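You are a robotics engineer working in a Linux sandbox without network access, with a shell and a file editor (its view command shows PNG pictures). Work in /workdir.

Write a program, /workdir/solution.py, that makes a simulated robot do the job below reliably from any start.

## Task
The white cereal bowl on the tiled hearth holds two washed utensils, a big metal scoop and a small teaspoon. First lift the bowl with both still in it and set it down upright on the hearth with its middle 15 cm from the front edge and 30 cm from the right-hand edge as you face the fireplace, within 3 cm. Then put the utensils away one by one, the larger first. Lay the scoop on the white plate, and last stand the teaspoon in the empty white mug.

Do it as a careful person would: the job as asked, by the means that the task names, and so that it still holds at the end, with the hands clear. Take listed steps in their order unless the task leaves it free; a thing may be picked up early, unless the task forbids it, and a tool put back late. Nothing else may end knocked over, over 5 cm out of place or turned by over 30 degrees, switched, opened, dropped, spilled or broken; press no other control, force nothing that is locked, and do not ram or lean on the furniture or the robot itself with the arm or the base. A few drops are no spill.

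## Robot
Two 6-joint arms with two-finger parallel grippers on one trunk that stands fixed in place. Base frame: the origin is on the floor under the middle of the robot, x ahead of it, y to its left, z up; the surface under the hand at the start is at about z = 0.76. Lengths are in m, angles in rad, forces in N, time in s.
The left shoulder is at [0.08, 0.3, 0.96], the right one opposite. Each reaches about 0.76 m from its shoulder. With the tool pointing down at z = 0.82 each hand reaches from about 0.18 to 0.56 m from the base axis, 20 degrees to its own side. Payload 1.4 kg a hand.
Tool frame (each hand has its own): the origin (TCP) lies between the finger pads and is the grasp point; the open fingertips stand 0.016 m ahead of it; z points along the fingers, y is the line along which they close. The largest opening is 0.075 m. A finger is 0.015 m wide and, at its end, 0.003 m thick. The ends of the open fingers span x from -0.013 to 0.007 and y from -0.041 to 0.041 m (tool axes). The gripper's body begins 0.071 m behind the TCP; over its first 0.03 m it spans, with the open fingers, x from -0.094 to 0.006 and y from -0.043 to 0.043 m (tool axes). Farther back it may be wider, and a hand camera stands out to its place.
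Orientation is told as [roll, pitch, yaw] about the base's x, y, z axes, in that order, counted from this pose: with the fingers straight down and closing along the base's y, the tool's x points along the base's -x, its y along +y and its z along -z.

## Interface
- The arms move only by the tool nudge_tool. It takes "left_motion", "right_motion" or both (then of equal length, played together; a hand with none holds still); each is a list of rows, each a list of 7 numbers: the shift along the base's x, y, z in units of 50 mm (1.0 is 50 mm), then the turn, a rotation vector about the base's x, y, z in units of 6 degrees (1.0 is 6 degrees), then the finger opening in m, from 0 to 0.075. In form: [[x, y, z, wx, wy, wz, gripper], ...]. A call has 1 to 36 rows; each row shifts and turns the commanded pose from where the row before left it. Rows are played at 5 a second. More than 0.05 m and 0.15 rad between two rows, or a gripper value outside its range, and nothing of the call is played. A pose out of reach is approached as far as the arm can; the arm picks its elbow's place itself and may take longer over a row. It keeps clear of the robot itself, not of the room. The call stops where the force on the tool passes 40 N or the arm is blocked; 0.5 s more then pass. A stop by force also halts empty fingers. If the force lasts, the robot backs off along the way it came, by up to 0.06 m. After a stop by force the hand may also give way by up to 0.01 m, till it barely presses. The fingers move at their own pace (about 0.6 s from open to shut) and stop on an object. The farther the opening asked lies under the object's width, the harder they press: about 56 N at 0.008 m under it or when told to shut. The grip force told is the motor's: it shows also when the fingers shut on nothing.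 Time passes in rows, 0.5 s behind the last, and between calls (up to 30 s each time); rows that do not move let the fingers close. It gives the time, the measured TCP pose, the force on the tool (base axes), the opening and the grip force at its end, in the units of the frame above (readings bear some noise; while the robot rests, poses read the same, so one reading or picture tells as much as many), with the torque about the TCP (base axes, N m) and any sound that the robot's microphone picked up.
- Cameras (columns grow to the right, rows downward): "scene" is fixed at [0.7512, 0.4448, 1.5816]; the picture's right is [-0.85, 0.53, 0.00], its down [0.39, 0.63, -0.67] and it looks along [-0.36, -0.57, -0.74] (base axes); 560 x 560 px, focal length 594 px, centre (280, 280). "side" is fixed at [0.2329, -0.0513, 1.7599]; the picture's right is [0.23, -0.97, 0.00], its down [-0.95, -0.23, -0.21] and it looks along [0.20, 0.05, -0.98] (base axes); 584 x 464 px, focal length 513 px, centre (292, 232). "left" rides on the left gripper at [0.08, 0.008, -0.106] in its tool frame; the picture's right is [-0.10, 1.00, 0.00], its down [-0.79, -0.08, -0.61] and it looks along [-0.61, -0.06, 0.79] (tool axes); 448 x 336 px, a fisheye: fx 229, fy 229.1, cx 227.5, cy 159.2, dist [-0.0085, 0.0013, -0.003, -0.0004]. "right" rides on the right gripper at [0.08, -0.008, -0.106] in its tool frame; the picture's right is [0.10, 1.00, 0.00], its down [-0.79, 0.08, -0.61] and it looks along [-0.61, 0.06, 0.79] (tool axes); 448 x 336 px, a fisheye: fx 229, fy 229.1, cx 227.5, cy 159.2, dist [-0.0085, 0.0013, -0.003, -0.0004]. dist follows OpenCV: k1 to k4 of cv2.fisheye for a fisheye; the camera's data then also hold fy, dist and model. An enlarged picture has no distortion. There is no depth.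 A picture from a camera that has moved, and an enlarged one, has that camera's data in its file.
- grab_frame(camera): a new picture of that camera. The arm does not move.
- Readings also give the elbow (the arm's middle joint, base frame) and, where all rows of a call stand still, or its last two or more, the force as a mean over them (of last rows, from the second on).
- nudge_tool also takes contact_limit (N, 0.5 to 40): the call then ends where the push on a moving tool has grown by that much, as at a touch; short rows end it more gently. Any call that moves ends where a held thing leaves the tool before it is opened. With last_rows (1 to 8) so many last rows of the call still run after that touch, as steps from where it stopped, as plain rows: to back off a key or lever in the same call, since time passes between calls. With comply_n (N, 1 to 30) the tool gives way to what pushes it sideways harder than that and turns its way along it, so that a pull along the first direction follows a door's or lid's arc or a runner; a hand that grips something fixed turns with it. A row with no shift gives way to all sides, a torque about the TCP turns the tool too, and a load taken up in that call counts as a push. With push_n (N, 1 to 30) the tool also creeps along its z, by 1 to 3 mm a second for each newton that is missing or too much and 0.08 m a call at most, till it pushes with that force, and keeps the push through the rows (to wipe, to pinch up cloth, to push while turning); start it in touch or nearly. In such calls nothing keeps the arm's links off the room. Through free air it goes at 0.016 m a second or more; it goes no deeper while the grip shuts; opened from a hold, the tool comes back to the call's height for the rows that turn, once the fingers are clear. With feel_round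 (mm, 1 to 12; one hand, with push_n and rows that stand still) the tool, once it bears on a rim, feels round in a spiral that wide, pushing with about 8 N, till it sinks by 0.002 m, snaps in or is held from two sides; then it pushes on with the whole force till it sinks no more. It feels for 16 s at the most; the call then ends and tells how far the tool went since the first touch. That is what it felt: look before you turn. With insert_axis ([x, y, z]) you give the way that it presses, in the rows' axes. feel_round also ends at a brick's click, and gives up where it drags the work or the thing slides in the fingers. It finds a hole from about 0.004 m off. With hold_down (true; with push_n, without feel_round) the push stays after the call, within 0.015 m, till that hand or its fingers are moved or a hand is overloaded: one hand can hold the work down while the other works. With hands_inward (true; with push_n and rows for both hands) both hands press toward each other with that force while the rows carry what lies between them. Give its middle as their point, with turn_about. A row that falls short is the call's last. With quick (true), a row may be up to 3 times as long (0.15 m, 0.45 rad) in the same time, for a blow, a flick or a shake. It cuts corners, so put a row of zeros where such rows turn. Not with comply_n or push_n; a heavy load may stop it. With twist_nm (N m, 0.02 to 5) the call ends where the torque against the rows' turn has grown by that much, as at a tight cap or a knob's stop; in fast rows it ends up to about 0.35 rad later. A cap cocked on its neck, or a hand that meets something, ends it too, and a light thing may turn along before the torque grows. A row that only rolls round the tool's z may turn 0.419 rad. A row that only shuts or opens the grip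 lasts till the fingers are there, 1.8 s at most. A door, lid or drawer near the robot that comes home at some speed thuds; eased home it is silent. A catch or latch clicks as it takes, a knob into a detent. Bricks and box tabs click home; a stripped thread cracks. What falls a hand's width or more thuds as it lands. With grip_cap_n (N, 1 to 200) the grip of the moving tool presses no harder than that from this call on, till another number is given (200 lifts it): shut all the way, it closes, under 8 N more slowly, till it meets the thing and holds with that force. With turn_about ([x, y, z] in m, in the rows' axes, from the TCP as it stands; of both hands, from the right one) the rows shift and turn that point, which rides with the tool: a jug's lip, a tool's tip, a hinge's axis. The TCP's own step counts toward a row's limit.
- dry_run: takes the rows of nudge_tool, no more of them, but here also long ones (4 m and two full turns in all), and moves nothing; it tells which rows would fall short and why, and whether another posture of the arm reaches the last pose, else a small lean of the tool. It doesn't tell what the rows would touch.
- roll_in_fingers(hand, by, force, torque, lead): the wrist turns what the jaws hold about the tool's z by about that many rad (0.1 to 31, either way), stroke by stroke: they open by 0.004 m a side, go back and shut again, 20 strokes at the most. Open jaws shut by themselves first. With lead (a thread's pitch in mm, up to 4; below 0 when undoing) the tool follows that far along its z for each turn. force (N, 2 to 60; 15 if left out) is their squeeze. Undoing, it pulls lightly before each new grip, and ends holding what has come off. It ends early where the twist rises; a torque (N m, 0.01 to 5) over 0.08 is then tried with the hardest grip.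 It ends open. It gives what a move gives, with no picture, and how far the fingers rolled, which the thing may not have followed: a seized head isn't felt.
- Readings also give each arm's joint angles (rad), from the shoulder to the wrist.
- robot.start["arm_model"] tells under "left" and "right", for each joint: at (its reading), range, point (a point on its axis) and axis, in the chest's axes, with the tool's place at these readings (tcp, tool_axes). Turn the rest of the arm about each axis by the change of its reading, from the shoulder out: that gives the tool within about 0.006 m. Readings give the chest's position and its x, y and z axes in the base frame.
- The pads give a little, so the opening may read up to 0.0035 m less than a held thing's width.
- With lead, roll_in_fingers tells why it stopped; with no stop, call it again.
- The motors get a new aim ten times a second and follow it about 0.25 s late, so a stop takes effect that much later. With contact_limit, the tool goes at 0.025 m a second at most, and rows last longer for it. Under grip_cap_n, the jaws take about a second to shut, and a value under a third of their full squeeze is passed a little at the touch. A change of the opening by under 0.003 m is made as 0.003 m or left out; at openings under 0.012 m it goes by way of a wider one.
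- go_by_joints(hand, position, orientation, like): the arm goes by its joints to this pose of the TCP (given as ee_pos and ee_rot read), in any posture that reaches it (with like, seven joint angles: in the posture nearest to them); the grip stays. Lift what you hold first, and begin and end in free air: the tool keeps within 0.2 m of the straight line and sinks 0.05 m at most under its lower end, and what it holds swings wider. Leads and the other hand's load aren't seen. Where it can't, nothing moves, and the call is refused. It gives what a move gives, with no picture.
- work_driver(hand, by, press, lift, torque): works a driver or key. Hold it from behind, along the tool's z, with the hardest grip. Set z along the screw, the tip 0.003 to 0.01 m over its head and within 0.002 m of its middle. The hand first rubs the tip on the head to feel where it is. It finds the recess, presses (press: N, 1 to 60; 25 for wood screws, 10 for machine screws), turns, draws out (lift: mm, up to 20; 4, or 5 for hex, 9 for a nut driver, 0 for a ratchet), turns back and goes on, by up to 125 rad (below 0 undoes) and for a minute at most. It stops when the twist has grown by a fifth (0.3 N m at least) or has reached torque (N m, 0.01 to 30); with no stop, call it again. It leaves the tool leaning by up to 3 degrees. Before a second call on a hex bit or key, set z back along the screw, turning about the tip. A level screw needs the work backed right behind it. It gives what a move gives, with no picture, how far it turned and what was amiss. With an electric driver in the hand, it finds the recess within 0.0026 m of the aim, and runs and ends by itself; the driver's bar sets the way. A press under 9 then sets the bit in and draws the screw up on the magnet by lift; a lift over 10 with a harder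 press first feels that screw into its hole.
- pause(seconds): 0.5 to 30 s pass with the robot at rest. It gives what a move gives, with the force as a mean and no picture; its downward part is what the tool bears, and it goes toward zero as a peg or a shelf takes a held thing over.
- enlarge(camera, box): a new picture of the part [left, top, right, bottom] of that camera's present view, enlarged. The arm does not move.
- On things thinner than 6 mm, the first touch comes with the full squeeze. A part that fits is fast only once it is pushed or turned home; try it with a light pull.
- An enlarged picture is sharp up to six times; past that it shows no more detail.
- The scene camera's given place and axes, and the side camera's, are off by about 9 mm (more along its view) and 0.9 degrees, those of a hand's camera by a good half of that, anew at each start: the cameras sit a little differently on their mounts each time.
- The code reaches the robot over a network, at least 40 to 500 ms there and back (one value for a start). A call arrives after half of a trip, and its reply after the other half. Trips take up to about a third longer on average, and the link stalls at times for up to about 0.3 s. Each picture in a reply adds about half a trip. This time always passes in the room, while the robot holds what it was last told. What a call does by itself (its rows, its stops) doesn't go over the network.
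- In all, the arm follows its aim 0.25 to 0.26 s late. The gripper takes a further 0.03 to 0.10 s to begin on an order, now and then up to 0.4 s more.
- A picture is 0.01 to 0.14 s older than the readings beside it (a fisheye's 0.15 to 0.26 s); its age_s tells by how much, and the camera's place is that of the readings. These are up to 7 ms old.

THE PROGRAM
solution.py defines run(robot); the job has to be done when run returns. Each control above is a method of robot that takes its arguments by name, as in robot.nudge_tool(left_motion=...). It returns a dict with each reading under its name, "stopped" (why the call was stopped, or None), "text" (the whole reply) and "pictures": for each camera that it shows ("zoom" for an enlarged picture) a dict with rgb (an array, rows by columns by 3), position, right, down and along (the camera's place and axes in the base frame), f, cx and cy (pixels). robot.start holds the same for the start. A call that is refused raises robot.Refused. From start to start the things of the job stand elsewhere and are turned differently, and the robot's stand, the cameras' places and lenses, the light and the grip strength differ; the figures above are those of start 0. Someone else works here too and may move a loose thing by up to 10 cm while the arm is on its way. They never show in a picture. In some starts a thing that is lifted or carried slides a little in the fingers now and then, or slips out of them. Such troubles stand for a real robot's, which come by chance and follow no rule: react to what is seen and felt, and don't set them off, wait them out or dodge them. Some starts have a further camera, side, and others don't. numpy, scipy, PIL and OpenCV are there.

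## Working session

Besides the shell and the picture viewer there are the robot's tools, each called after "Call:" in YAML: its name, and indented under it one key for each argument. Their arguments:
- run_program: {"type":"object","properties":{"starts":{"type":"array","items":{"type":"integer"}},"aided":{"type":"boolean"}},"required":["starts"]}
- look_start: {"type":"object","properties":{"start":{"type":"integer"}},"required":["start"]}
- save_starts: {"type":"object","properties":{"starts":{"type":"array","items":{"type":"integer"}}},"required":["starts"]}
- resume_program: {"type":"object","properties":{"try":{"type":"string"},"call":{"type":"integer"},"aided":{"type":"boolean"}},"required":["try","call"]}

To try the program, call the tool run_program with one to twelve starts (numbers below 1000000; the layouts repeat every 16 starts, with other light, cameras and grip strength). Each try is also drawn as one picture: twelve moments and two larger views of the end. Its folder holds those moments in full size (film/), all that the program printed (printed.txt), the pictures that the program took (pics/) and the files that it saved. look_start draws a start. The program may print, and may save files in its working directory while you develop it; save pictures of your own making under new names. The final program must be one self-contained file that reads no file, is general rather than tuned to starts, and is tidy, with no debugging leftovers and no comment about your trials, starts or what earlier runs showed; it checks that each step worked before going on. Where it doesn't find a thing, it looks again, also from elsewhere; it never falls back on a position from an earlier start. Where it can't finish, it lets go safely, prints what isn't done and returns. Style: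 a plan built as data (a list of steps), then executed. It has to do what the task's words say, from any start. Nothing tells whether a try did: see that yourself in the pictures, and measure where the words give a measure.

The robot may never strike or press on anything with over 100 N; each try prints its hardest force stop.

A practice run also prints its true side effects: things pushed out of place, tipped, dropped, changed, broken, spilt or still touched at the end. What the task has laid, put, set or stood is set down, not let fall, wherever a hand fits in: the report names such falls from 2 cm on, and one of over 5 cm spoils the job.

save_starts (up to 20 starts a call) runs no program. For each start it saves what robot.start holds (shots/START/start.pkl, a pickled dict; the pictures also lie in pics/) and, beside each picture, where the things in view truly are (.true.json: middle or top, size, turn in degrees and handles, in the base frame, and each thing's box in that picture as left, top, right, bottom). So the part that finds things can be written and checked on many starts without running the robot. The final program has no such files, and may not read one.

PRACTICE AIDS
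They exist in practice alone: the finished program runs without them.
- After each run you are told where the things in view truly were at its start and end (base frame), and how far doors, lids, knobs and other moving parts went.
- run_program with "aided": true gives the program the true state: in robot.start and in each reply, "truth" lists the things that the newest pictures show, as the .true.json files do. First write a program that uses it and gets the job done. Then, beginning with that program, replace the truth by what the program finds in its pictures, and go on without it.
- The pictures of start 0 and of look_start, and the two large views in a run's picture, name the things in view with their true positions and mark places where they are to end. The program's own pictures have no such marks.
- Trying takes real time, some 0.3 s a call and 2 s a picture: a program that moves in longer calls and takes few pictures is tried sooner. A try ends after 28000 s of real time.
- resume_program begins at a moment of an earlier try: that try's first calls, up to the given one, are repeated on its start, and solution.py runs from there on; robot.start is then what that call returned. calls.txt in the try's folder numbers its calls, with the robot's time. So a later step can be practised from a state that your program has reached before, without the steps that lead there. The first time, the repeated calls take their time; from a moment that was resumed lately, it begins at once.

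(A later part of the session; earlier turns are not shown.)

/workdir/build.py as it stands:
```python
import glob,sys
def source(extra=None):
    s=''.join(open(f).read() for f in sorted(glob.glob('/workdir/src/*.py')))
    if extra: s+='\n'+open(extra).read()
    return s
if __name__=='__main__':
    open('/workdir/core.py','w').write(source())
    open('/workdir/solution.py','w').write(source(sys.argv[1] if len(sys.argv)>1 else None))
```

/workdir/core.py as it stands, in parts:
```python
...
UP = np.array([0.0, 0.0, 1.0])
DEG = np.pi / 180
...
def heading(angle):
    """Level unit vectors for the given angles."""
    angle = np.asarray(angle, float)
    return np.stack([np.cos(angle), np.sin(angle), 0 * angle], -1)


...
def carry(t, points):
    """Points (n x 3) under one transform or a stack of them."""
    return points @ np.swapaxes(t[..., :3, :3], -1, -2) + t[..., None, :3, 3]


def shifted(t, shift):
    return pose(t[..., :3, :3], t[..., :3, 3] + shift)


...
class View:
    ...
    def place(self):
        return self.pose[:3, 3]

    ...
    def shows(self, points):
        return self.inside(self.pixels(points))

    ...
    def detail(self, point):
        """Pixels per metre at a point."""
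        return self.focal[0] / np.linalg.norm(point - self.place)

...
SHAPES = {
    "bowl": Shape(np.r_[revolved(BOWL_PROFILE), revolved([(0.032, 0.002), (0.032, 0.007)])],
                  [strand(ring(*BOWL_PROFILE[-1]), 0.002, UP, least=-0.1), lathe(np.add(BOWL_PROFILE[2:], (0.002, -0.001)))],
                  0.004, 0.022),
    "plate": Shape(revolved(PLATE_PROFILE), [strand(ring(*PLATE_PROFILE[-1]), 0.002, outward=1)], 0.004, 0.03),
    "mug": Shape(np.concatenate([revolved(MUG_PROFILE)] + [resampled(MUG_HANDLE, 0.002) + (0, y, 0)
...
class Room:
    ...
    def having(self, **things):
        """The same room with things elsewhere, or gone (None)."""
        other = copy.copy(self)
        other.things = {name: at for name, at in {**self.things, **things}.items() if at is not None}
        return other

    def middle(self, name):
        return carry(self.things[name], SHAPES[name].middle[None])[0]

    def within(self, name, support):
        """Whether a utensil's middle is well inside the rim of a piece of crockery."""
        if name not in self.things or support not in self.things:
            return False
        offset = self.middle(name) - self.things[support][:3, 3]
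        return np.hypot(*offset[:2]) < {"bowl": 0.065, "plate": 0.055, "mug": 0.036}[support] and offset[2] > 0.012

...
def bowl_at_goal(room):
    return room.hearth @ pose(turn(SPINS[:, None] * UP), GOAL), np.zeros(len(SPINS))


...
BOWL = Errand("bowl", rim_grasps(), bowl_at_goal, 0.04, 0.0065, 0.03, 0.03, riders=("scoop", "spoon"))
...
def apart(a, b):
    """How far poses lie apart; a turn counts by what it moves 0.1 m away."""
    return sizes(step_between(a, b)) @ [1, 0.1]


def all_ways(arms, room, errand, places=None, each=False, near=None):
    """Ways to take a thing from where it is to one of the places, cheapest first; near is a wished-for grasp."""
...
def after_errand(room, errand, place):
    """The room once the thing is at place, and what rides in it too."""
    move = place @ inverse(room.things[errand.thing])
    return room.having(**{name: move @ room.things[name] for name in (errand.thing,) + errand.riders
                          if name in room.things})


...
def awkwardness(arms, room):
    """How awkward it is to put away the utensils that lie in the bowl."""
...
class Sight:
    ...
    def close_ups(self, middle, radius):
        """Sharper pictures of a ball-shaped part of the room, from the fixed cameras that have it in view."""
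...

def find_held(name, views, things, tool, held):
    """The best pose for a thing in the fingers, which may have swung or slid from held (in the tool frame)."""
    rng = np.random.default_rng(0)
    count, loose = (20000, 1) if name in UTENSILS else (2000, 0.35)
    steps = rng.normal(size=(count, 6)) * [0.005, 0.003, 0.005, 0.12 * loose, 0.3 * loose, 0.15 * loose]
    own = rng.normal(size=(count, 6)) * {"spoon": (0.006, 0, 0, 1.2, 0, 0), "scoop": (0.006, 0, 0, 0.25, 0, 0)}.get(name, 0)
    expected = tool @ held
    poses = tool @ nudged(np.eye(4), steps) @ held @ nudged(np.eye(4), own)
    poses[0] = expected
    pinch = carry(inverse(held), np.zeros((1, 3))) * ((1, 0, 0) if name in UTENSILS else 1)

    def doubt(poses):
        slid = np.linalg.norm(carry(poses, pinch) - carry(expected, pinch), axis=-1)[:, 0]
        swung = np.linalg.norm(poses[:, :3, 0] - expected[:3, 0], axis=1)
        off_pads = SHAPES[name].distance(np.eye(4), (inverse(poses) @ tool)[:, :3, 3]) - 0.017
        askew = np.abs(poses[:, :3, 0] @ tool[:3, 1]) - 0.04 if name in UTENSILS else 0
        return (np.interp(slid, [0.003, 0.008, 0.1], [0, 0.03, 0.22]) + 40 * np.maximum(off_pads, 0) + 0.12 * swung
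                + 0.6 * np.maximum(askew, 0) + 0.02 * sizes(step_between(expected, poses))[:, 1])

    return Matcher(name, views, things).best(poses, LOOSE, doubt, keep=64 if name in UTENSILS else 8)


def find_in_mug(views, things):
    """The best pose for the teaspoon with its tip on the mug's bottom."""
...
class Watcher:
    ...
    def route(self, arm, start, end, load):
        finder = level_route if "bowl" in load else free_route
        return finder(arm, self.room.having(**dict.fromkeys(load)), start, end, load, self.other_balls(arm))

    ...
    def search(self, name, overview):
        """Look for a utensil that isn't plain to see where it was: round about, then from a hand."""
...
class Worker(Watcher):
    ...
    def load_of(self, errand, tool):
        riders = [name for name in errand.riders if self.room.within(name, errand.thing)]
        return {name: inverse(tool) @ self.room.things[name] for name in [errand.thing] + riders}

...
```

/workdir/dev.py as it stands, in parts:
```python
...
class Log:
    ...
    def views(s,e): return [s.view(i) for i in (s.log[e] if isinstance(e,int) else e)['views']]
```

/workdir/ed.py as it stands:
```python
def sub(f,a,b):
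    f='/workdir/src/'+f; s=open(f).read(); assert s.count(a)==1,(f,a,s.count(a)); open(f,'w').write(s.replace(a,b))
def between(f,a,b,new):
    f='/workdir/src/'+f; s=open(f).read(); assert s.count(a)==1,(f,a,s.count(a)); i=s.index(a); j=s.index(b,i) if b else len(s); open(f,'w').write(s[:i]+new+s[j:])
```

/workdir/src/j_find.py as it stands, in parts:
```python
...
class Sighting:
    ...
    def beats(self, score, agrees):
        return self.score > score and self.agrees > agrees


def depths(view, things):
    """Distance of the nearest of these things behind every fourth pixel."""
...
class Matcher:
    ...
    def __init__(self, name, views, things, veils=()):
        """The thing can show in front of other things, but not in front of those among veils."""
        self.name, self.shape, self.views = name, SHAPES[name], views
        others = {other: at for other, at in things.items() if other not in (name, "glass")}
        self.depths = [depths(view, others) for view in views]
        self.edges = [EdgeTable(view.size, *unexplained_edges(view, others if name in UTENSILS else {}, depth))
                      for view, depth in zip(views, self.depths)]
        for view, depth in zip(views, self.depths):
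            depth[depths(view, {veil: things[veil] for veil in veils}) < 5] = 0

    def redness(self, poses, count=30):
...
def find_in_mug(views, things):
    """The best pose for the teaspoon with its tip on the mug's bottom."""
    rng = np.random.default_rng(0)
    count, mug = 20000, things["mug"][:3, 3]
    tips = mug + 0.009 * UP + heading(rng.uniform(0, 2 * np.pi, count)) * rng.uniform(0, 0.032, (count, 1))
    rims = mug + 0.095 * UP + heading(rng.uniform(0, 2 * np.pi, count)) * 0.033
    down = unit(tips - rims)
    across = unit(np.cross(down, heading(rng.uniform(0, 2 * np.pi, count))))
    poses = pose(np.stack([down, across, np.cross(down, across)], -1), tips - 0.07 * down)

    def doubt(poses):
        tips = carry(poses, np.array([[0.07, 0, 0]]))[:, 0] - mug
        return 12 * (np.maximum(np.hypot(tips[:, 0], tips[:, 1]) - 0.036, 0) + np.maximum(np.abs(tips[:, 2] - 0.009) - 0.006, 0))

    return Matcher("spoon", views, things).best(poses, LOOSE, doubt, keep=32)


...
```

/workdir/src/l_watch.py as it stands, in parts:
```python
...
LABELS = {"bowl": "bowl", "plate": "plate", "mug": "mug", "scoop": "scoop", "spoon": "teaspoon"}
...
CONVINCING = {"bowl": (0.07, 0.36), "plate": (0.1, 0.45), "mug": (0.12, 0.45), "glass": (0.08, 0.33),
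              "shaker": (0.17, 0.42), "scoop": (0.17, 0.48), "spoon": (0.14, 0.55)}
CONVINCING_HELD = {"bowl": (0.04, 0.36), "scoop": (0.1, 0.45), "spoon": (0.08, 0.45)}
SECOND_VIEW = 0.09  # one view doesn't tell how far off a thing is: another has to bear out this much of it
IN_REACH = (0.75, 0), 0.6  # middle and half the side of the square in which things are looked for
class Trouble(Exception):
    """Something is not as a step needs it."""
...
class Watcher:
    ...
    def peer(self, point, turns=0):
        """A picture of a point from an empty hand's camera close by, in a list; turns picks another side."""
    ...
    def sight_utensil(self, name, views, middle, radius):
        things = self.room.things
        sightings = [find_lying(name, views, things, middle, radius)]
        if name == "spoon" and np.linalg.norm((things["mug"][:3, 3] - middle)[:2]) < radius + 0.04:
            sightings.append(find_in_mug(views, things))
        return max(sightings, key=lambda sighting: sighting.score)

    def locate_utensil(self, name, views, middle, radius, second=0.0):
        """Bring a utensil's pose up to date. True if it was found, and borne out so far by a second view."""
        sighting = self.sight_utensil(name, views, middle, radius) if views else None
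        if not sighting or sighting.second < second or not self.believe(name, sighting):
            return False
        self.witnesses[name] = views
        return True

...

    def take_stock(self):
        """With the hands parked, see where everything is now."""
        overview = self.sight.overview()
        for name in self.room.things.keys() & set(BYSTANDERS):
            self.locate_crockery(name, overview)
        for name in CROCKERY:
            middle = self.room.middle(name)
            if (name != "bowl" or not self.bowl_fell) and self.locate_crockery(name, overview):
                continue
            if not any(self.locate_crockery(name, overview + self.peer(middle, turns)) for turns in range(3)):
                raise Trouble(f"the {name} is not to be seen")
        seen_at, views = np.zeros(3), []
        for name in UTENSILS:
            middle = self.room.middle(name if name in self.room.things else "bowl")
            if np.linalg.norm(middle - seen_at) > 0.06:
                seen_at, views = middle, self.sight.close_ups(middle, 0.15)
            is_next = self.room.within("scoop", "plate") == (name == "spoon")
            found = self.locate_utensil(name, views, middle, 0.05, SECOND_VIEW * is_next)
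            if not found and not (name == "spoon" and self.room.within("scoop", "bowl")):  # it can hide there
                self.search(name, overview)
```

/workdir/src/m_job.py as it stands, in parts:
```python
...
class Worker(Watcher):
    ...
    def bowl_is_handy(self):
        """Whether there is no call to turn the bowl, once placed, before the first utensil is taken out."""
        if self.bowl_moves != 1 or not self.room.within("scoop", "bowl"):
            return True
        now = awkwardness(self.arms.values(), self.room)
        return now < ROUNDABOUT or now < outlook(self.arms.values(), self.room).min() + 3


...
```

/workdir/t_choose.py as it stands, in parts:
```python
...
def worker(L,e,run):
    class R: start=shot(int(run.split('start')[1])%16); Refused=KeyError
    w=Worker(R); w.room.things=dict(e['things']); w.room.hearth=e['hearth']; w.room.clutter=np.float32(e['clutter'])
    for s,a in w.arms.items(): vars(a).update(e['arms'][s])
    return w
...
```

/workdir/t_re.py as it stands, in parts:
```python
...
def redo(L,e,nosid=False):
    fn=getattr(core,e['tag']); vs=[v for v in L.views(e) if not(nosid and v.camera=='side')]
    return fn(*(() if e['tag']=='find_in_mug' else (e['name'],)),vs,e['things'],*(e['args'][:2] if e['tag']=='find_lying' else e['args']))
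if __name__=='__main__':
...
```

```bash
cd /workdir && export PYTHONPATH=/workdir OMP_NUM_THREADS=1 && cat ed.py && python - <<'E'
from ed import *
sub('j_find.py','''    rims = mug + 0.095 * UP + heading(rng.uniform(0, 2 * np.pi, count)) * 0.033
''','''    rims = mug + 0.095 * UP + heading(rng.uniform(0, 2 * np.pi, count)) * rng.uniform(0.01, 0.06, (count, 1)).clip(0, 0.033)
''')
E
python build.py && python t_re.py in_mug spoon 037_start42 && python show.py 037_start42 279 283 285
```

```text
def sub(f,a,b):
    f='/workdir/src/'+f; s=open(f).read(); assert s.count(a)==1,(f,a,s.count(a)); open(f,'w').write(s.replace(a,b))
def between(f,a,b,new):
    f='/workdir/src/'+f; s=open(f).read(); assert s.count(a)==1,(f,a,s.count(a)); i=s.index(a); j=s.index(b,i) if b else len(s); open(f,'w').write(s[:i]+new+s[j:])Traceback (most recent call last):
  File "/workdir/t_re.py", line 2, in <module>
    from dev import *; import core; from core import *; import sys,time
    ^^^^^^^^^^^^^^^^^
  File "/workdir/dev.py", line 1, in <module>
    import pickle, json, glob, numpy as np, cv2, os
ModuleNotFoundError: No module named 'cv2'
```

View /workdir/v/a.png

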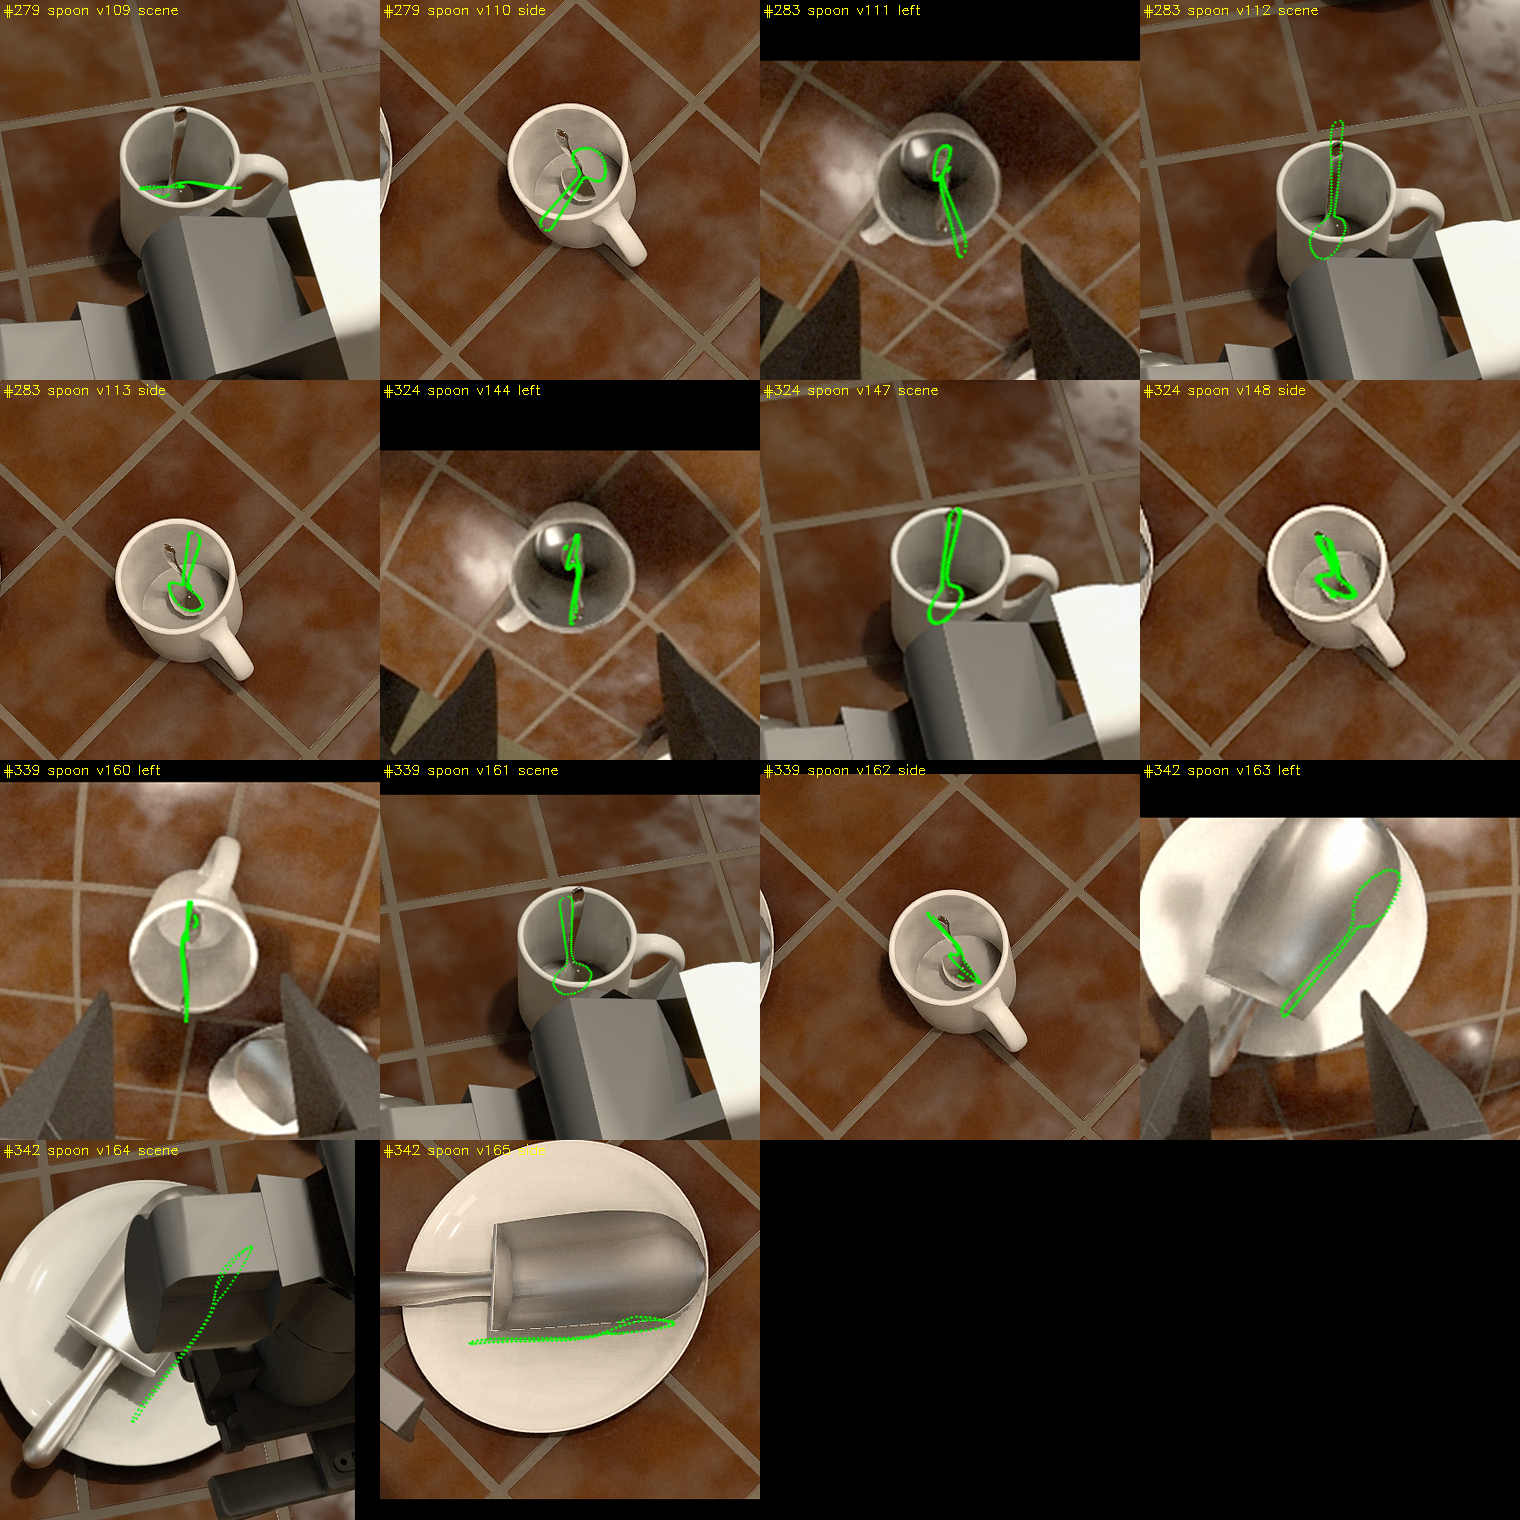

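```bash
cd /workdir && echo $PYTHONPATH; export OMP_NUM_THREADS=1; grep -n "rims =" src/j_find.py; python build.py && python t_re.py in_mug spoon 037_start42
```

```text
285:    rims = mug + 0.095 * UP + heading(rng.uniform(0, 2 * np.pi, count)) * rng.uniform(0.01, 0.06, (count, 1)).clip(0, 0.033)
037_start42 279 in_mug spoon was 0.14 0.73 0.36 (-15 1 -14) yaw-165 up0.54 | now 0.25 0.67 0.60 (-1 -7 -3) yaw122 up-0.06 1.4s
037_start42 283 in_mug spoon was 0.15 1.19 0.37 (5 -9 -1) yaw-27 up0.17 | now 0.32 0.96 0.62 (-3 -1 2) yaw179 up0.01 2.1s
037_start42 285 in_mug spoon was 0.20 0.98 0.39 (-1 -0 2) yaw-71 up0.10 | now 0.33 0.92 0.57 (-1 -2 2) yaw167 up0.07 2.1s
037_start42 299 in_mug spoon was 0.20 1.09 0.38 (2 -8 -1) yaw119 up-0.19 | now 0.37 1.00 0.62 (-3 -2 1) yaw-174 up0.03 2.1s
037_start42 304 in_mug spoon was 0.23 0.70 0.50 (-1 -0 4) yaw46 up-0.06 | now 0.26 0.61 0.63 (3 -8 -0) yaw-141 up-0.01 2.1s
037_start42 318 in_mug spoon was 0.14 0.73 0.37 (-12 3 -14) yaw-170 up0.52 | now 0.28 0.62 0.75 (3 -7 1) yaw-151 up-0.02 1.4s
037_start42 322 in_mug spoon was 0.12 0.78 0.33 (-8 15 3) yaw137 up-0.01 | now 0.32 1.01 0.57 (-3 -1 5) yaw-24 up-0.02 2.2s
037_start42 324 in_mug spoon was 0.32 0.96 0.54 (-4 -2 1) yaw-77 up-0.00 | now 0.33 0.99 0.54 (-4 -1 6) yaw-77 up-0.01 2.1s
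037_start42 328 in_mug spoon was 0.15 1.11 0.35 (-3 -11 -3) yaw-90 up0.09 | now 0.30 1.01 0.53 (-2 2 -1) yaw-48 up-0.07 2.1s
037_start42 339 in_mug spoon was 0.31 1.09 0.51 (-0 0 -3) yaw107 up0.05 | now 0.39 1.01 0.66 (-3 -2 1) yaw-175 up0.03 2.0s
```

```bash
cd /workdir && export OMP_NUM_THREADS=1 && cat > t_mug.py <<'E'
"""in-mug matches for empty and full mugs"""
from t_re import *
for run in sys.argv[1:]:
    L=Log(run); seen=set(); emp=[]; full=[]
    for k,e in enumerate(L.log):
        if e['tag'] in('find_lying','find_in_mug') or e['tag']=='find_held' and e['name']!='spoon':
            if 'mug' not in e['things'] or tuple(e['views']) in seen: continue
            seen.add(tuple(e['views'])); m=e['things']['mug'][:3,3]+0.05*UP
            vs=[v for v in L.views(e) if v.shows(m)]
            if not vs or max(v.detail(m) for v in vs)<700: continue
            t=e['truth'].get('teaspoon'); tm=e['truth'].get('mug')
            inm=t and tm and np.linalg.norm(np.subtract(t['centre'],tm['centre'])[:2])<0.05 and 0.815<t['centre'][2]<0.845
            r=find_in_mug(vs,e['things']); (full if inm else emp).append('%d:%.2f/%.2f/%.2f'%(k,r.score,r.agrees,r.second))
    print(run,'EMPTY',' '.join(emp),'\n     FULL',' '.join(full),flush=True)
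E
(python t_mug.py 035_start12 035_start14 035_start23 035_start28 035_start30 035_start31 036_start15 036_start29 036_start36 > /tmp/m1.txt &  python t_mug.py 036_start40 036_start42 036_start44 037_start32 037_start38 037_start43 037_start51 > /tmp/m2.txt; wait); cat /tmp/m1.txt /tmp/m2.txt
```

```text
035_start12 EMPTY 40:0.07/0.29/0.00 48:0.11/0.65/0.00 76:0.03/0.29/0.00 84:0.02/0.28/0.00 
     FULL 160:0.08/0.81/0.00 164:0.33/0.69/0.07
035_start14 EMPTY  
     FULL 139:0.08/0.75/0.00 143:0.17/0.56/0.09
035_start23 EMPTY 15:0.02/0.31/0.00 27:0.08/0.48/0.00 41:0.00/0.00/0.00 48:0.06/0.76/0.00 70:0.01/0.27/0.00 73:0.02/0.35/0.00 79:0.12/0.82/0.00 80:0.09/0.42/0.00 90:0.12/0.81/0.00 98:0.06/0.42/0.00 130:0.04/0.38/0.00 
     FULL 191:0.08/0.73/0.00 195:0.21/0.54/0.08 197:0.20/0.47/0.06 204:0.29/0.71/0.08 205:0.25/0.63/0.05 209:0.17/0.53/0.08
035_start28 EMPTY 67:0.01/0.22/0.00 83:0.01/0.16/0.00 86:0.01/0.17/0.00 92:0.02/0.52/0.00 102:0.02/0.39/0.00 127:0.00/0.00/0.00 130:0.00/0.00/0.00 199:0.18/0.46/0.13 
     FULL 209:0.21/0.87/0.00 213:0.29/0.54/0.18 215:0.29/0.52/0.20 219:0.38/0.62/0.25
035_start30 EMPTY  
     FULL 177:0.26/0.79/0.00 181:0.37/0.57/0.18
035_start31 EMPTY 24:0.02/0.43/0.00 74:0.05/0.34/0.00 
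     FULL 162:0.19/0.83/0.00 166:0.32/0.56/0.23
036_start15 EMPTY 89:0.08/0.54/0.00 99:0.08/0.41/0.00 128:0.07/0.36/0.00 136:0.13/0.62/0.00 
     FULL 171:0.26/0.64/0.10
036_start29 EMPTY 36:0.04/0.41/0.00 43:0.14/0.70/0.04 78:0.13/0.47/0.08 109:0.10/0.68/0.00 114:0.07/0.31/0.02 
     FULL 153:0.36/0.71/0.13
036_start36 EMPTY 114:0.02/0.29/0.00 160:0.03/0.30/0.00 
     FULL 206:0.12/0.64/0.00 207:0.32/0.70/0.18
036_start40 EMPTY  
     FULL 174:0.14/0.55/0.04 178:0.30/0.58/0.12
036_start42 EMPTY 86:0.13/0.76/0.00 95:0.12/0.30/0.03 118:0.14/0.44/0.07 123:0.13/0.34/0.12 130:0.14/0.32/0.08 
     FULL 242:0.21/0.66/0.06 246:0.37/0.57/0.18
036_start44 EMPTY 47:0.12/0.70/0.00 67:0.10/0.55/0.00 73:0.09/0.48/0.00 83:0.07/0.50/0.00 117:0.13/0.68/0.00 122:0.11/0.58/0.00 
     FULL 170:0.26/0.70/0.17 174:0.34/0.58/0.18
037_start32 EMPTY 43:0.06/0.53/0.00 65:0.08/0.47/0.00 71:0.07/0.46/0.00 80:0.07/0.47/0.00 111:0.07/0.55/0.00 116:0.06/0.52/0.00 
     FULL 167:0.34/0.74/0.15
037_start38 EMPTY 45:0.15/0.39/0.10 66:0.18/0.50/0.10 72:0.16/0.51/0.06 79:0.18/0.48/0.12 112:0.17/0.51/0.09 117:0.14/0.44/0.05 
     FULL 158:0.24/0.67/0.13
037_start43 EMPTY 42:0.00/0.00/0.00 120:0.04/0.36/0.00 121:0.04/0.36/0.00 
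     FULL 170:0.37/0.74/0.12
037_start51 EMPTY 44:0.03/0.70/0.00 65:0.01/0.41/0.00 77:0.12/0.79/0.00 99:0.02/0.37/0.00 105:0.02/0.37/0.00 113:0.01/0.24/0.00 121:0.02/0.41/0.00 145:0.05/0.80/0.00 146:0.02/0.30/0.00 160:0.07/0.47/0.00 168:0.05/0.81/0.00 190:0.04/0.76/0.00 191:0.02/0.51/0.00 205:0.08/0.49/0.00 214:0.04/0.47/0.01 235:0.05/0.88/0.00 236:0.02/0.34/0.00 241:0.12/0.85/0.00 
     FULL 305:0.21/0.85/0.00 306:0.32/0.73/0.16
```

```bash
cd /workdir && python - <<'E'
import re,glob
for nm in ('spoon','scoop'):
  bad=[];good=[]
  for f in sorted(glob.glob('runs/03[4-7]*/log.txt')):
    for l in open(f):
        m=re.search(r'#(\d+) find_lying '+nm+r' v\[(.*?)\] sc(\S+) seen(\S+) ag(\S+) 2nd(\S+) .*ERR\((\S+) (\S+) (\S+)\)',l)
        if m:
            sc,seen,ag,sec,x,y,z=map(float,m.groups()[2:]); e=(x*x+y*y+z*z)**.5
            (bad if e>22 else good).append((f.split('/')[1][:3]+'_'+f.split('start')[1].split('/')[0],m.group(1),sc,ag,sec,round(e)))
  print(nm,len(good),len(bad)); print(' BAD',[b for b in bad if b[2]>0.13 and b[3]>0.45]); print(' GOOD low ag',[b for b in good if b[3]<(0.56 if nm=='spoon' else 0.49)])
E
```

```text
spoon 126 89
 BAD [('034_16', '93', 0.15, 0.62, 0.0, 39), ('034_21', '64', 0.16, 0.49, 0.0, 33), ('034_23', '24', 0.17, 0.94, 0.0, 22), ('034_23', '67', 0.24, 0.54, 0.0, 51), ('034_23', '83', 0.24, 0.53, 0.0, 56), ('034_23', '124', 0.3, 0.58, 0.0, 50), ('034_23', '140', 0.32, 0.62, 0.0, 55), ('034_23', '156', 0.33, 0.69, 0.0, 51), ('034_23', '203', 0.29, 0.77, 0.0, 25), ('034_27', '23', 0.14, 0.83, 0.0, 22), ('034_28', '137', 0.22, 0.63, 0.0, 95), ('034_28', '142', 0.38, 0.6, 0.29, 105), ('034_28', '152', 0.24, 0.68, 0.0, 113), ('034_28', '157', 0.35, 0.57, 0.27, 116), ('034_28', '166', 0.24, 0.68, 0.0, 115), ('034_28', '171', 0.36, 0.68,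 0.26, 110), ('034_28', '180', 0.24, 0.62, 0.0, 106), ('034_28', '191', 0.24, 0.64, 0.0, 107), ('034_30', '223', 0.32, 0.63, 0.15, 128), ('034_31', '22', 0.14, 0.84, 0.0, 24), ('034_31', '213', 0.14, 0.56, 0.0, 93), ('034_35', '24', 0.16, 0.55, 0.0, 26), ('035_12', '164', 0.22, 0.63, 0.0, 34), ('035_14', '98', 0.3, 0.84, 0.0, 25), ('035_23', '28', 0.18, 0.96, 0.0, 25), ('035_23', '74', 0.2, 0.6, 0.0, 36), ('035_23', '197', 0.3, 0.71, 0.0, 220), ('035_23', '205', 0.15, 0.53, 0.0, 205), ('035_28', '87', 0.14, 0.91, 0.0, 25), ('035_28', '199', 0.46, 0.91, 0.3, 177), ('035_28', '209', 0.24, 0.91, 0.0, 55), ('035_28', '213', 0.27, 0.57, 0.21, 45), ('035_28', '215', 0.28, 0.59, 0.21, 43), ('035_28', '219', 0.3, 0.61, 0.21, 42), ('035_30', '177', 0.16, 0.58, 0.0, 34), ('036_15', '136', 0.24, 0.56, 0.13, 67), ('037_42', '284', 0.2, 0.6, 0.06, 219), ('037_42', '303', 0.24, 0.5, 0.05, 223), ('037_42', '323', 0.21, 0.54, 0.04, 217), ('037_42', '342', 0.22, 0.68, 0.06, 229), ('037_42', '355', 0.21, 0.73, 0.07, 217)]
 GOOD low ag [('034_30', '171', 0.26, 0.52, 0.19, 5), ('034_30', '188', 0.23, 0.54, 0.27, 4), ('034_30', '217', 0.21, 0.55, 0.0, 11), ('035_23', '195', 0.13, 0.42, 0.0, 20), ('035_23', '204', 0.17, 0.54, 0.0, 20), ('035_31', '162', 0.15, 0.55, 0.0, 21), ('036_15', '67', 0.15, 0.43, 0.02, 16), ('036_29', '25', 0.31, 0.52, 0.19, 11), ('037_36', '207', 0.02, 0.47, 0.16, 21), ('037_51', '100', 0.26, 0.54, 0.12, 12)]
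scoop 202 3
 BAD []
 GOOD low ag []
```

```bash
cd /workdir && export OMP_NUM_THREADS=1 && cat t_choose.py | head -20; cat > t_turn.py <<'E'
from t_choose import *
run=sys.argv[1]; L=Log(run)
for k,e in list((k,e) for k,e in enumerate(L.log) if e['tag']=='choose')[:int(sys.argv[2])]:
    w=worker(L,e,run); r=w.room; arms=w.arms.values(); P=bowl_at_goal(r)[0]
    hd=lambda p:np.arctan2(p[1,0],p[0,0])/DEG
    print(k,'bowl hd %.0f'%hd(r.things['bowl']),r.things['bowl'][:3,3].round(3))
    print('spin ',' '.join('%4.0f'%hd(p) for p in P))
    print('awk  ',' '.join('%4.1f'%awkwardness(arms,after_errand(r,BOWL,p)) for p in P))
    for arm in arms:
        ws=all_ways([arm],r,BOWL,(P,np.zeros(len(P))),each=True); row={};rt={}
        for way in ws:
            i=int(np.argmin(apart(way.place,P))); row[i]=way.cost
            start=r.things['bowl']@way.grasp; ends=shifted(np.array([start,way.place@way.grasp]),BOWL.rise*UP)
            rt[i]=w.route(way.arm,*ends,w.load_of(BOWL,start))[1]
        print(arm.side[:1],'way',' '.join('%4.1f'%row[i] if i in row else '   -' for i in range(len(P))))
        print('  rte',' '.join('%4.1f'%rt[i] if i in rt else '   -' for i in range(len(P))),flush=True)
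E
python t_turn.py 037_start42 3
```

```text
"""t_choose.py RUN [nth]: redo a logged choice of a way for the bowl"""
from dev import *; from core import *; import sys,time
np.set_printoptions(precision=3,suppress=True,linewidth=200)
def worker(L,e,run):
    class R: start=shot(int(run.split('start')[1])%16); Refused=KeyError
    w=Worker(R); w.room.things=dict(e['things']); w.room.hearth=e['hearth']; w.room.clutter=np.float32(e['clutter'])
    for s,a in w.arms.items(): vars(a).update(e['arms'][s])
    return w
if __name__=='__main__':
  for run in sys.argv[1:]:
    L=Log(run); e=next(e for e in L.log if e['tag']=='choose'); w=worker(L,e,run)
    if 'shaker' not in w.room.things:
        W=next(x['W'] for x in L.log if x.get('W') is not None); c=carry(W,np.array([e['truth']['salt shaker']['centre']]))[0]; w.room.things['shaker']=pose(np.eye(3),np.r_[c[:2],0.76])
    t=time.time(); arms=w.arms.values(); ol=outlook(arms,w.room); print(run,'outlook',ol.round(1))
    for way in all_ways(arms,w.room,BOWL,(bowl_at_goal(w.room)[0],ol),each=True)[:6]:
        start=w.room.things['bowl']@way.grasp; ends=shifted(np.array([start,way.place@way.grasp]),BOWL.rise*UP); load=w.load_of(BOWL,start)
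        p,c=w.route(way.arm,*ends,load); k=np.argmin(np.abs(bowl_at_goal(w.room)[0]-way.place).sum((1,2)))
        print(' ',way.arm.side,f'cost{way.cost:.1f} (outlook {ol[k]:.1f}) route{c:.1f} top{p[:,2,3].max()-start[2,3]:.3f} spin{SPINS[k]/DEG:.0f} sag',sizes(way.arm.sag(start,load)),sizes(way.arm.sag(ends[1],load)),'margins',way.arm.margin(ends),'z',start[:3,2],way.grasp[:3,3])
26 bowl hd 0 [0.676 0.451 0.76 ]
spin  -136 -120 -106  -90  -75  -60  -45  -31  -15   -1   15   30   44   60   74   90  104  120  134  150  164  180 -165 -150
awk    9.1  9.2  8.9  6.1  6.0  6.9  5.0 10.3  9.8  9.1  9.1  5.0  2.8  2.3  2.7  4.1  3.8  5.0  8.5  3.7  8.6  8.7  8.7  8.7
l way    -  1.8  0.9  0.7  0.6  0.5  0.5  0.6  0.6  0.6  1.1  1.9    -    -    -    -    -    -    -    -    -    -    -  3.4
  rte    -  1.5  1.5  1.1  1.2  1.1  1.1  1.2  1.5  1.6  2.4  2.4    -    -    -    -    -    -    -    -    -    -    -  5.6
r way    -    -    -    -    -    -    -    -    -    -    -    -    -    -    -    -    -    -    -    -    -    -    -    -
  rte    -    -    -    -    -    -    -    -    -    -    -    -    -    -    -    -    -    -    -    -    -    -    -    -
68 bowl hd -60 [ 0.545 -0.005  0.76 ]
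spin  -136 -120 -106  -90  -75  -60  -45  -31  -15   -1   15   30   44   60   74   90  104  120  134  150  164  180 -165 -150
awk    9.1  9.2  8.9  9.0  9.4 10.1  6.4 10.5  9.8  9.8  9.8  9.8  3.4  3.4  4.1  8.6  8.4  8.5  8.5  3.8  8.6  8.6  8.8  8.9
l way  0.9  0.5  0.3  0.1  0.1  0.0  0.0  0.1  0.3  0.5  0.8  1.4  2.8    -    -    -    -    -    -    -    -    -  3.1  1.4
  rte  0.0  0.0  0.0  0.0  0.0  0.0  0.0  0.0  0.0  0.0  0.0  0.0  0.0    -    -    -    -    -    -    -    -    -  0.0  0.0
r way  0.6  0.5  0.2  0.1  0.0  0.0  0.0  0.1  0.2  0.3  0.7  1.0  2.2    -    -    -    -    -    -    -    -    -  2.4  1.0
  rte  0.0  0.0  0.0  0.0  0.0  0.0  0.0  0.0  0.0  0.0  0.0  0.0  0.0    -    -    -    -    -    -    -    -    -  0.0  0.0
110 bowl hd -1 [ 0.55  -0.004  0.76 ]
spin  -136 -120 -106  -90  -75  -60  -45  -31  -15   -1   15   30   44   60   74   90  104  120  134  150  164  180 -165 -150
awk    9.3  9.4  8.9  4.9  4.6  4.5  9.4  8.7  8.7  8.6  8.5  8.5  2.2  2.0  2.2  2.1  2.9  4.0  2.7  2.4  2.4  3.0  4.0  9.0
l way    -    -  3.2  1.3  0.8  0.5  0.5  0.4  0.4  0.3  0.7  1.5  3.2    -    -    -    -    -    -    -    -    -    -    -
  rte    -    -  0.0  0.0  0.0  0.0  0.0  0.0  0.0  0.0  0.0  0.0  0.0    -    -    -    -    -    -    -    -    -    -    -
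r way    -    -  2.1  1.1  0.6  0.3  0.2  0.1  0.0  0.0  0.1  0.1  0.3  0.3  1.0  1.8  3.4    -    -    -    -    -    -    -
  rte    -    -  0.0  0.0  0.0  0.0  0.0  0.0  0.0  0.0  0.0  0.0  0.0  0.0  0.0  0.0  0.0    -    -    -    -    -    -    -
```

```bash
cd /workdir && export OMP_NUM_THREADS=1 && python - <<'E'
from ed import *
sub('j_find.py','''    rims = mug + 0.095 * UP + heading(rng.uniform(0, 2 * np.pi, count)) * rng.uniform(0.01, 0.06, (count, 1)).clip(0, 0.033)
''','''    leaning = rng.uniform(0, 0.06, (count, 1)).clip(0, 0.033)  # free, or on the rim
    rims = mug + 0.095 * UP + heading(rng.uniform(0, 2 * np.pi, count)) * leaning
''')
sub('j_find.py','''            depth[depths(view, {veil: things[veil] for veil in veils}) < 5] = 0
''','''            depth[cv2.erode(depths(view, {veil: things[veil] for veil in veils}), None) < 5] = 0
''')
sub('l_watch.py','''SECOND_VIEW = 0.09''','''CONVINCING_IN_MUG = 0.24, 0.45
SECOND_VIEW = 0.09''')
between('l_watch.py','    def locate_utensil(','    def take_stock','''    def locate_utensil(self, name, views, middle, radius, sides=()):
        """Bring a utensil's pose up to date; True if it was found.

        While no second view bears the sighting out, a hand looks from these sides too.
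        """
        if not views:
            return False
        sighting = self.sight_utensil(name, views, middle, radius)
        room = self.room.having(**{name: sighting.at})
        if not (room.within(name, "mug") and sighting.beats(*CONVINCING_IN_MUG)):
            if not sighting.beats(*CONVINCING[name]):
                return False
            if sides and sighting.second < SECOND_VIEW:
                views = views + self.peer(room.middle(name), sides[0])
                return self.locate_utensil(name, views, middle, radius, sides[1:])
        self.room, self.witnesses[name] = room, views
        return True

    def search(self, name, overview):
        """Look for a utensil that isn't plain to see where it was: round about, then from a hand."""
        last = self.room.middle(name if name in self.room.things else "bowl")
        spots = [last] + [self.room.things[other][:3, 3] for other in ("bowl", "mug", "plate")]
        for turns, spot in enumerate(spots):
            views = self.peer(spot, turns)
            if self.locate_utensil(name, views + self.sight.close_ups(spot, 0.15), spot, 0.06, (turns + 1, turns + 2)):
                return
            if turns == 0 or np.linalg.norm(spot - last) > 0.12:
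                hint = self.sight_utensil(name, views + (self.sight.close_ups(spot, 0.32) or overview), spot, 0.25)
                spot = carry(hint.at, SHAPES[name].middle[None])[0]
                if self.locate_utensil(name, self.peer(spot) + self.sight.close_ups(spot, 0.15), spot, 0.04, (1, 2)):
                    return
        raise Trouble(f"the {LABELS[name]} is not to be seen")

''')
sub('l_watch.py','''self.locate_utensil(name, views, middle, 0.05, SECOND_VIEW * is_next)''','''self.locate_utensil(name, views, middle, 0.05, (0, 1) if is_next else ())''')
sub('m_job.py','if self.bowl_moves != 1 or','if self.bowl_moves not in (1, 2) or')
E
python build.py && python t_re.py lying spoon 037_start42:284,303,323,342,355 036_start15:136,67 036_start29:25 037_start51:100
```

```text
037_start42 284 lying spoon was 0.20 0.48 0.60 (-11 209 -63) yaw121 up-1.00 | now 0.08 0.24 0.51 (-11 213 -63) yaw121 up-1.00 24.4s
037_start42 303 lying spoon was 0.24 0.73 0.50 (-10 215 -57) yaw128 up-0.80 | now 0.18 0.75 0.44 (45 464 -74) yaw143 up0.81 24.5s
037_start42 323 lying spoon was 0.21 0.58 0.54 (-17 208 -61) yaw117 up0.79 | now 0.03 0.09 0.55 (21 217 -57) yaw-32 up0.98 23.6s
037_start42 342 lying spoon was 0.22 0.79 0.68 (-9 221 -60) yaw123 up-0.50 | now 0.18 0.41 0.63 (-8 211 -65) yaw122 up0.83 7.1s
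037_start42 355 lying spoon was 0.21 0.66 0.73 (-13 212 -45) yaw119 up-0.46 | now 0.20 0.55 0.55 (-16 211 -67) yaw118 up0.79 4.0s
036_start15 67 lying spoon was 0.15 0.66 0.43 (-9 12 -5) yaw14 up-0.96 | now 0.19 0.57 0.56 (-11 15 -6) yaw13 up0.91 4.0s
036_start15 136 lying spoon was 0.24 0.69 0.56 (34 16 -56) yaw-160 up0.78 | now 0.25 0.68 0.57 (34 16 -56) yaw-160 up0.77 4.5s
036_start29 25 lying spoon was 0.31 1.08 0.52 (-4 -3 -10) yaw3 up0.97 | now 0.25 0.46 0.82 (3 -1 1) yaw-8 up-1.00 3.9s
037_start51 100 lying spoon was 0.26 0.76 0.54 (-8 9 -2) yaw15 up0.99 | now 0.25 0.61 0.62 (-8 8 -5) yaw15 up0.98 4.3s
```

```bash
cd /workdir && python build.py dbg.py && tail -3 solution.py
```

```text
        _T.say(_tb.format_exc()); print(_tb.format_exc()[-700:])
    finally:
        _T.say('END pics',_T.pics,'cpu',_time.process_time(),'MB',__import__('resource').getrusage(0).ru_maxrss//1024); _T.close()
```

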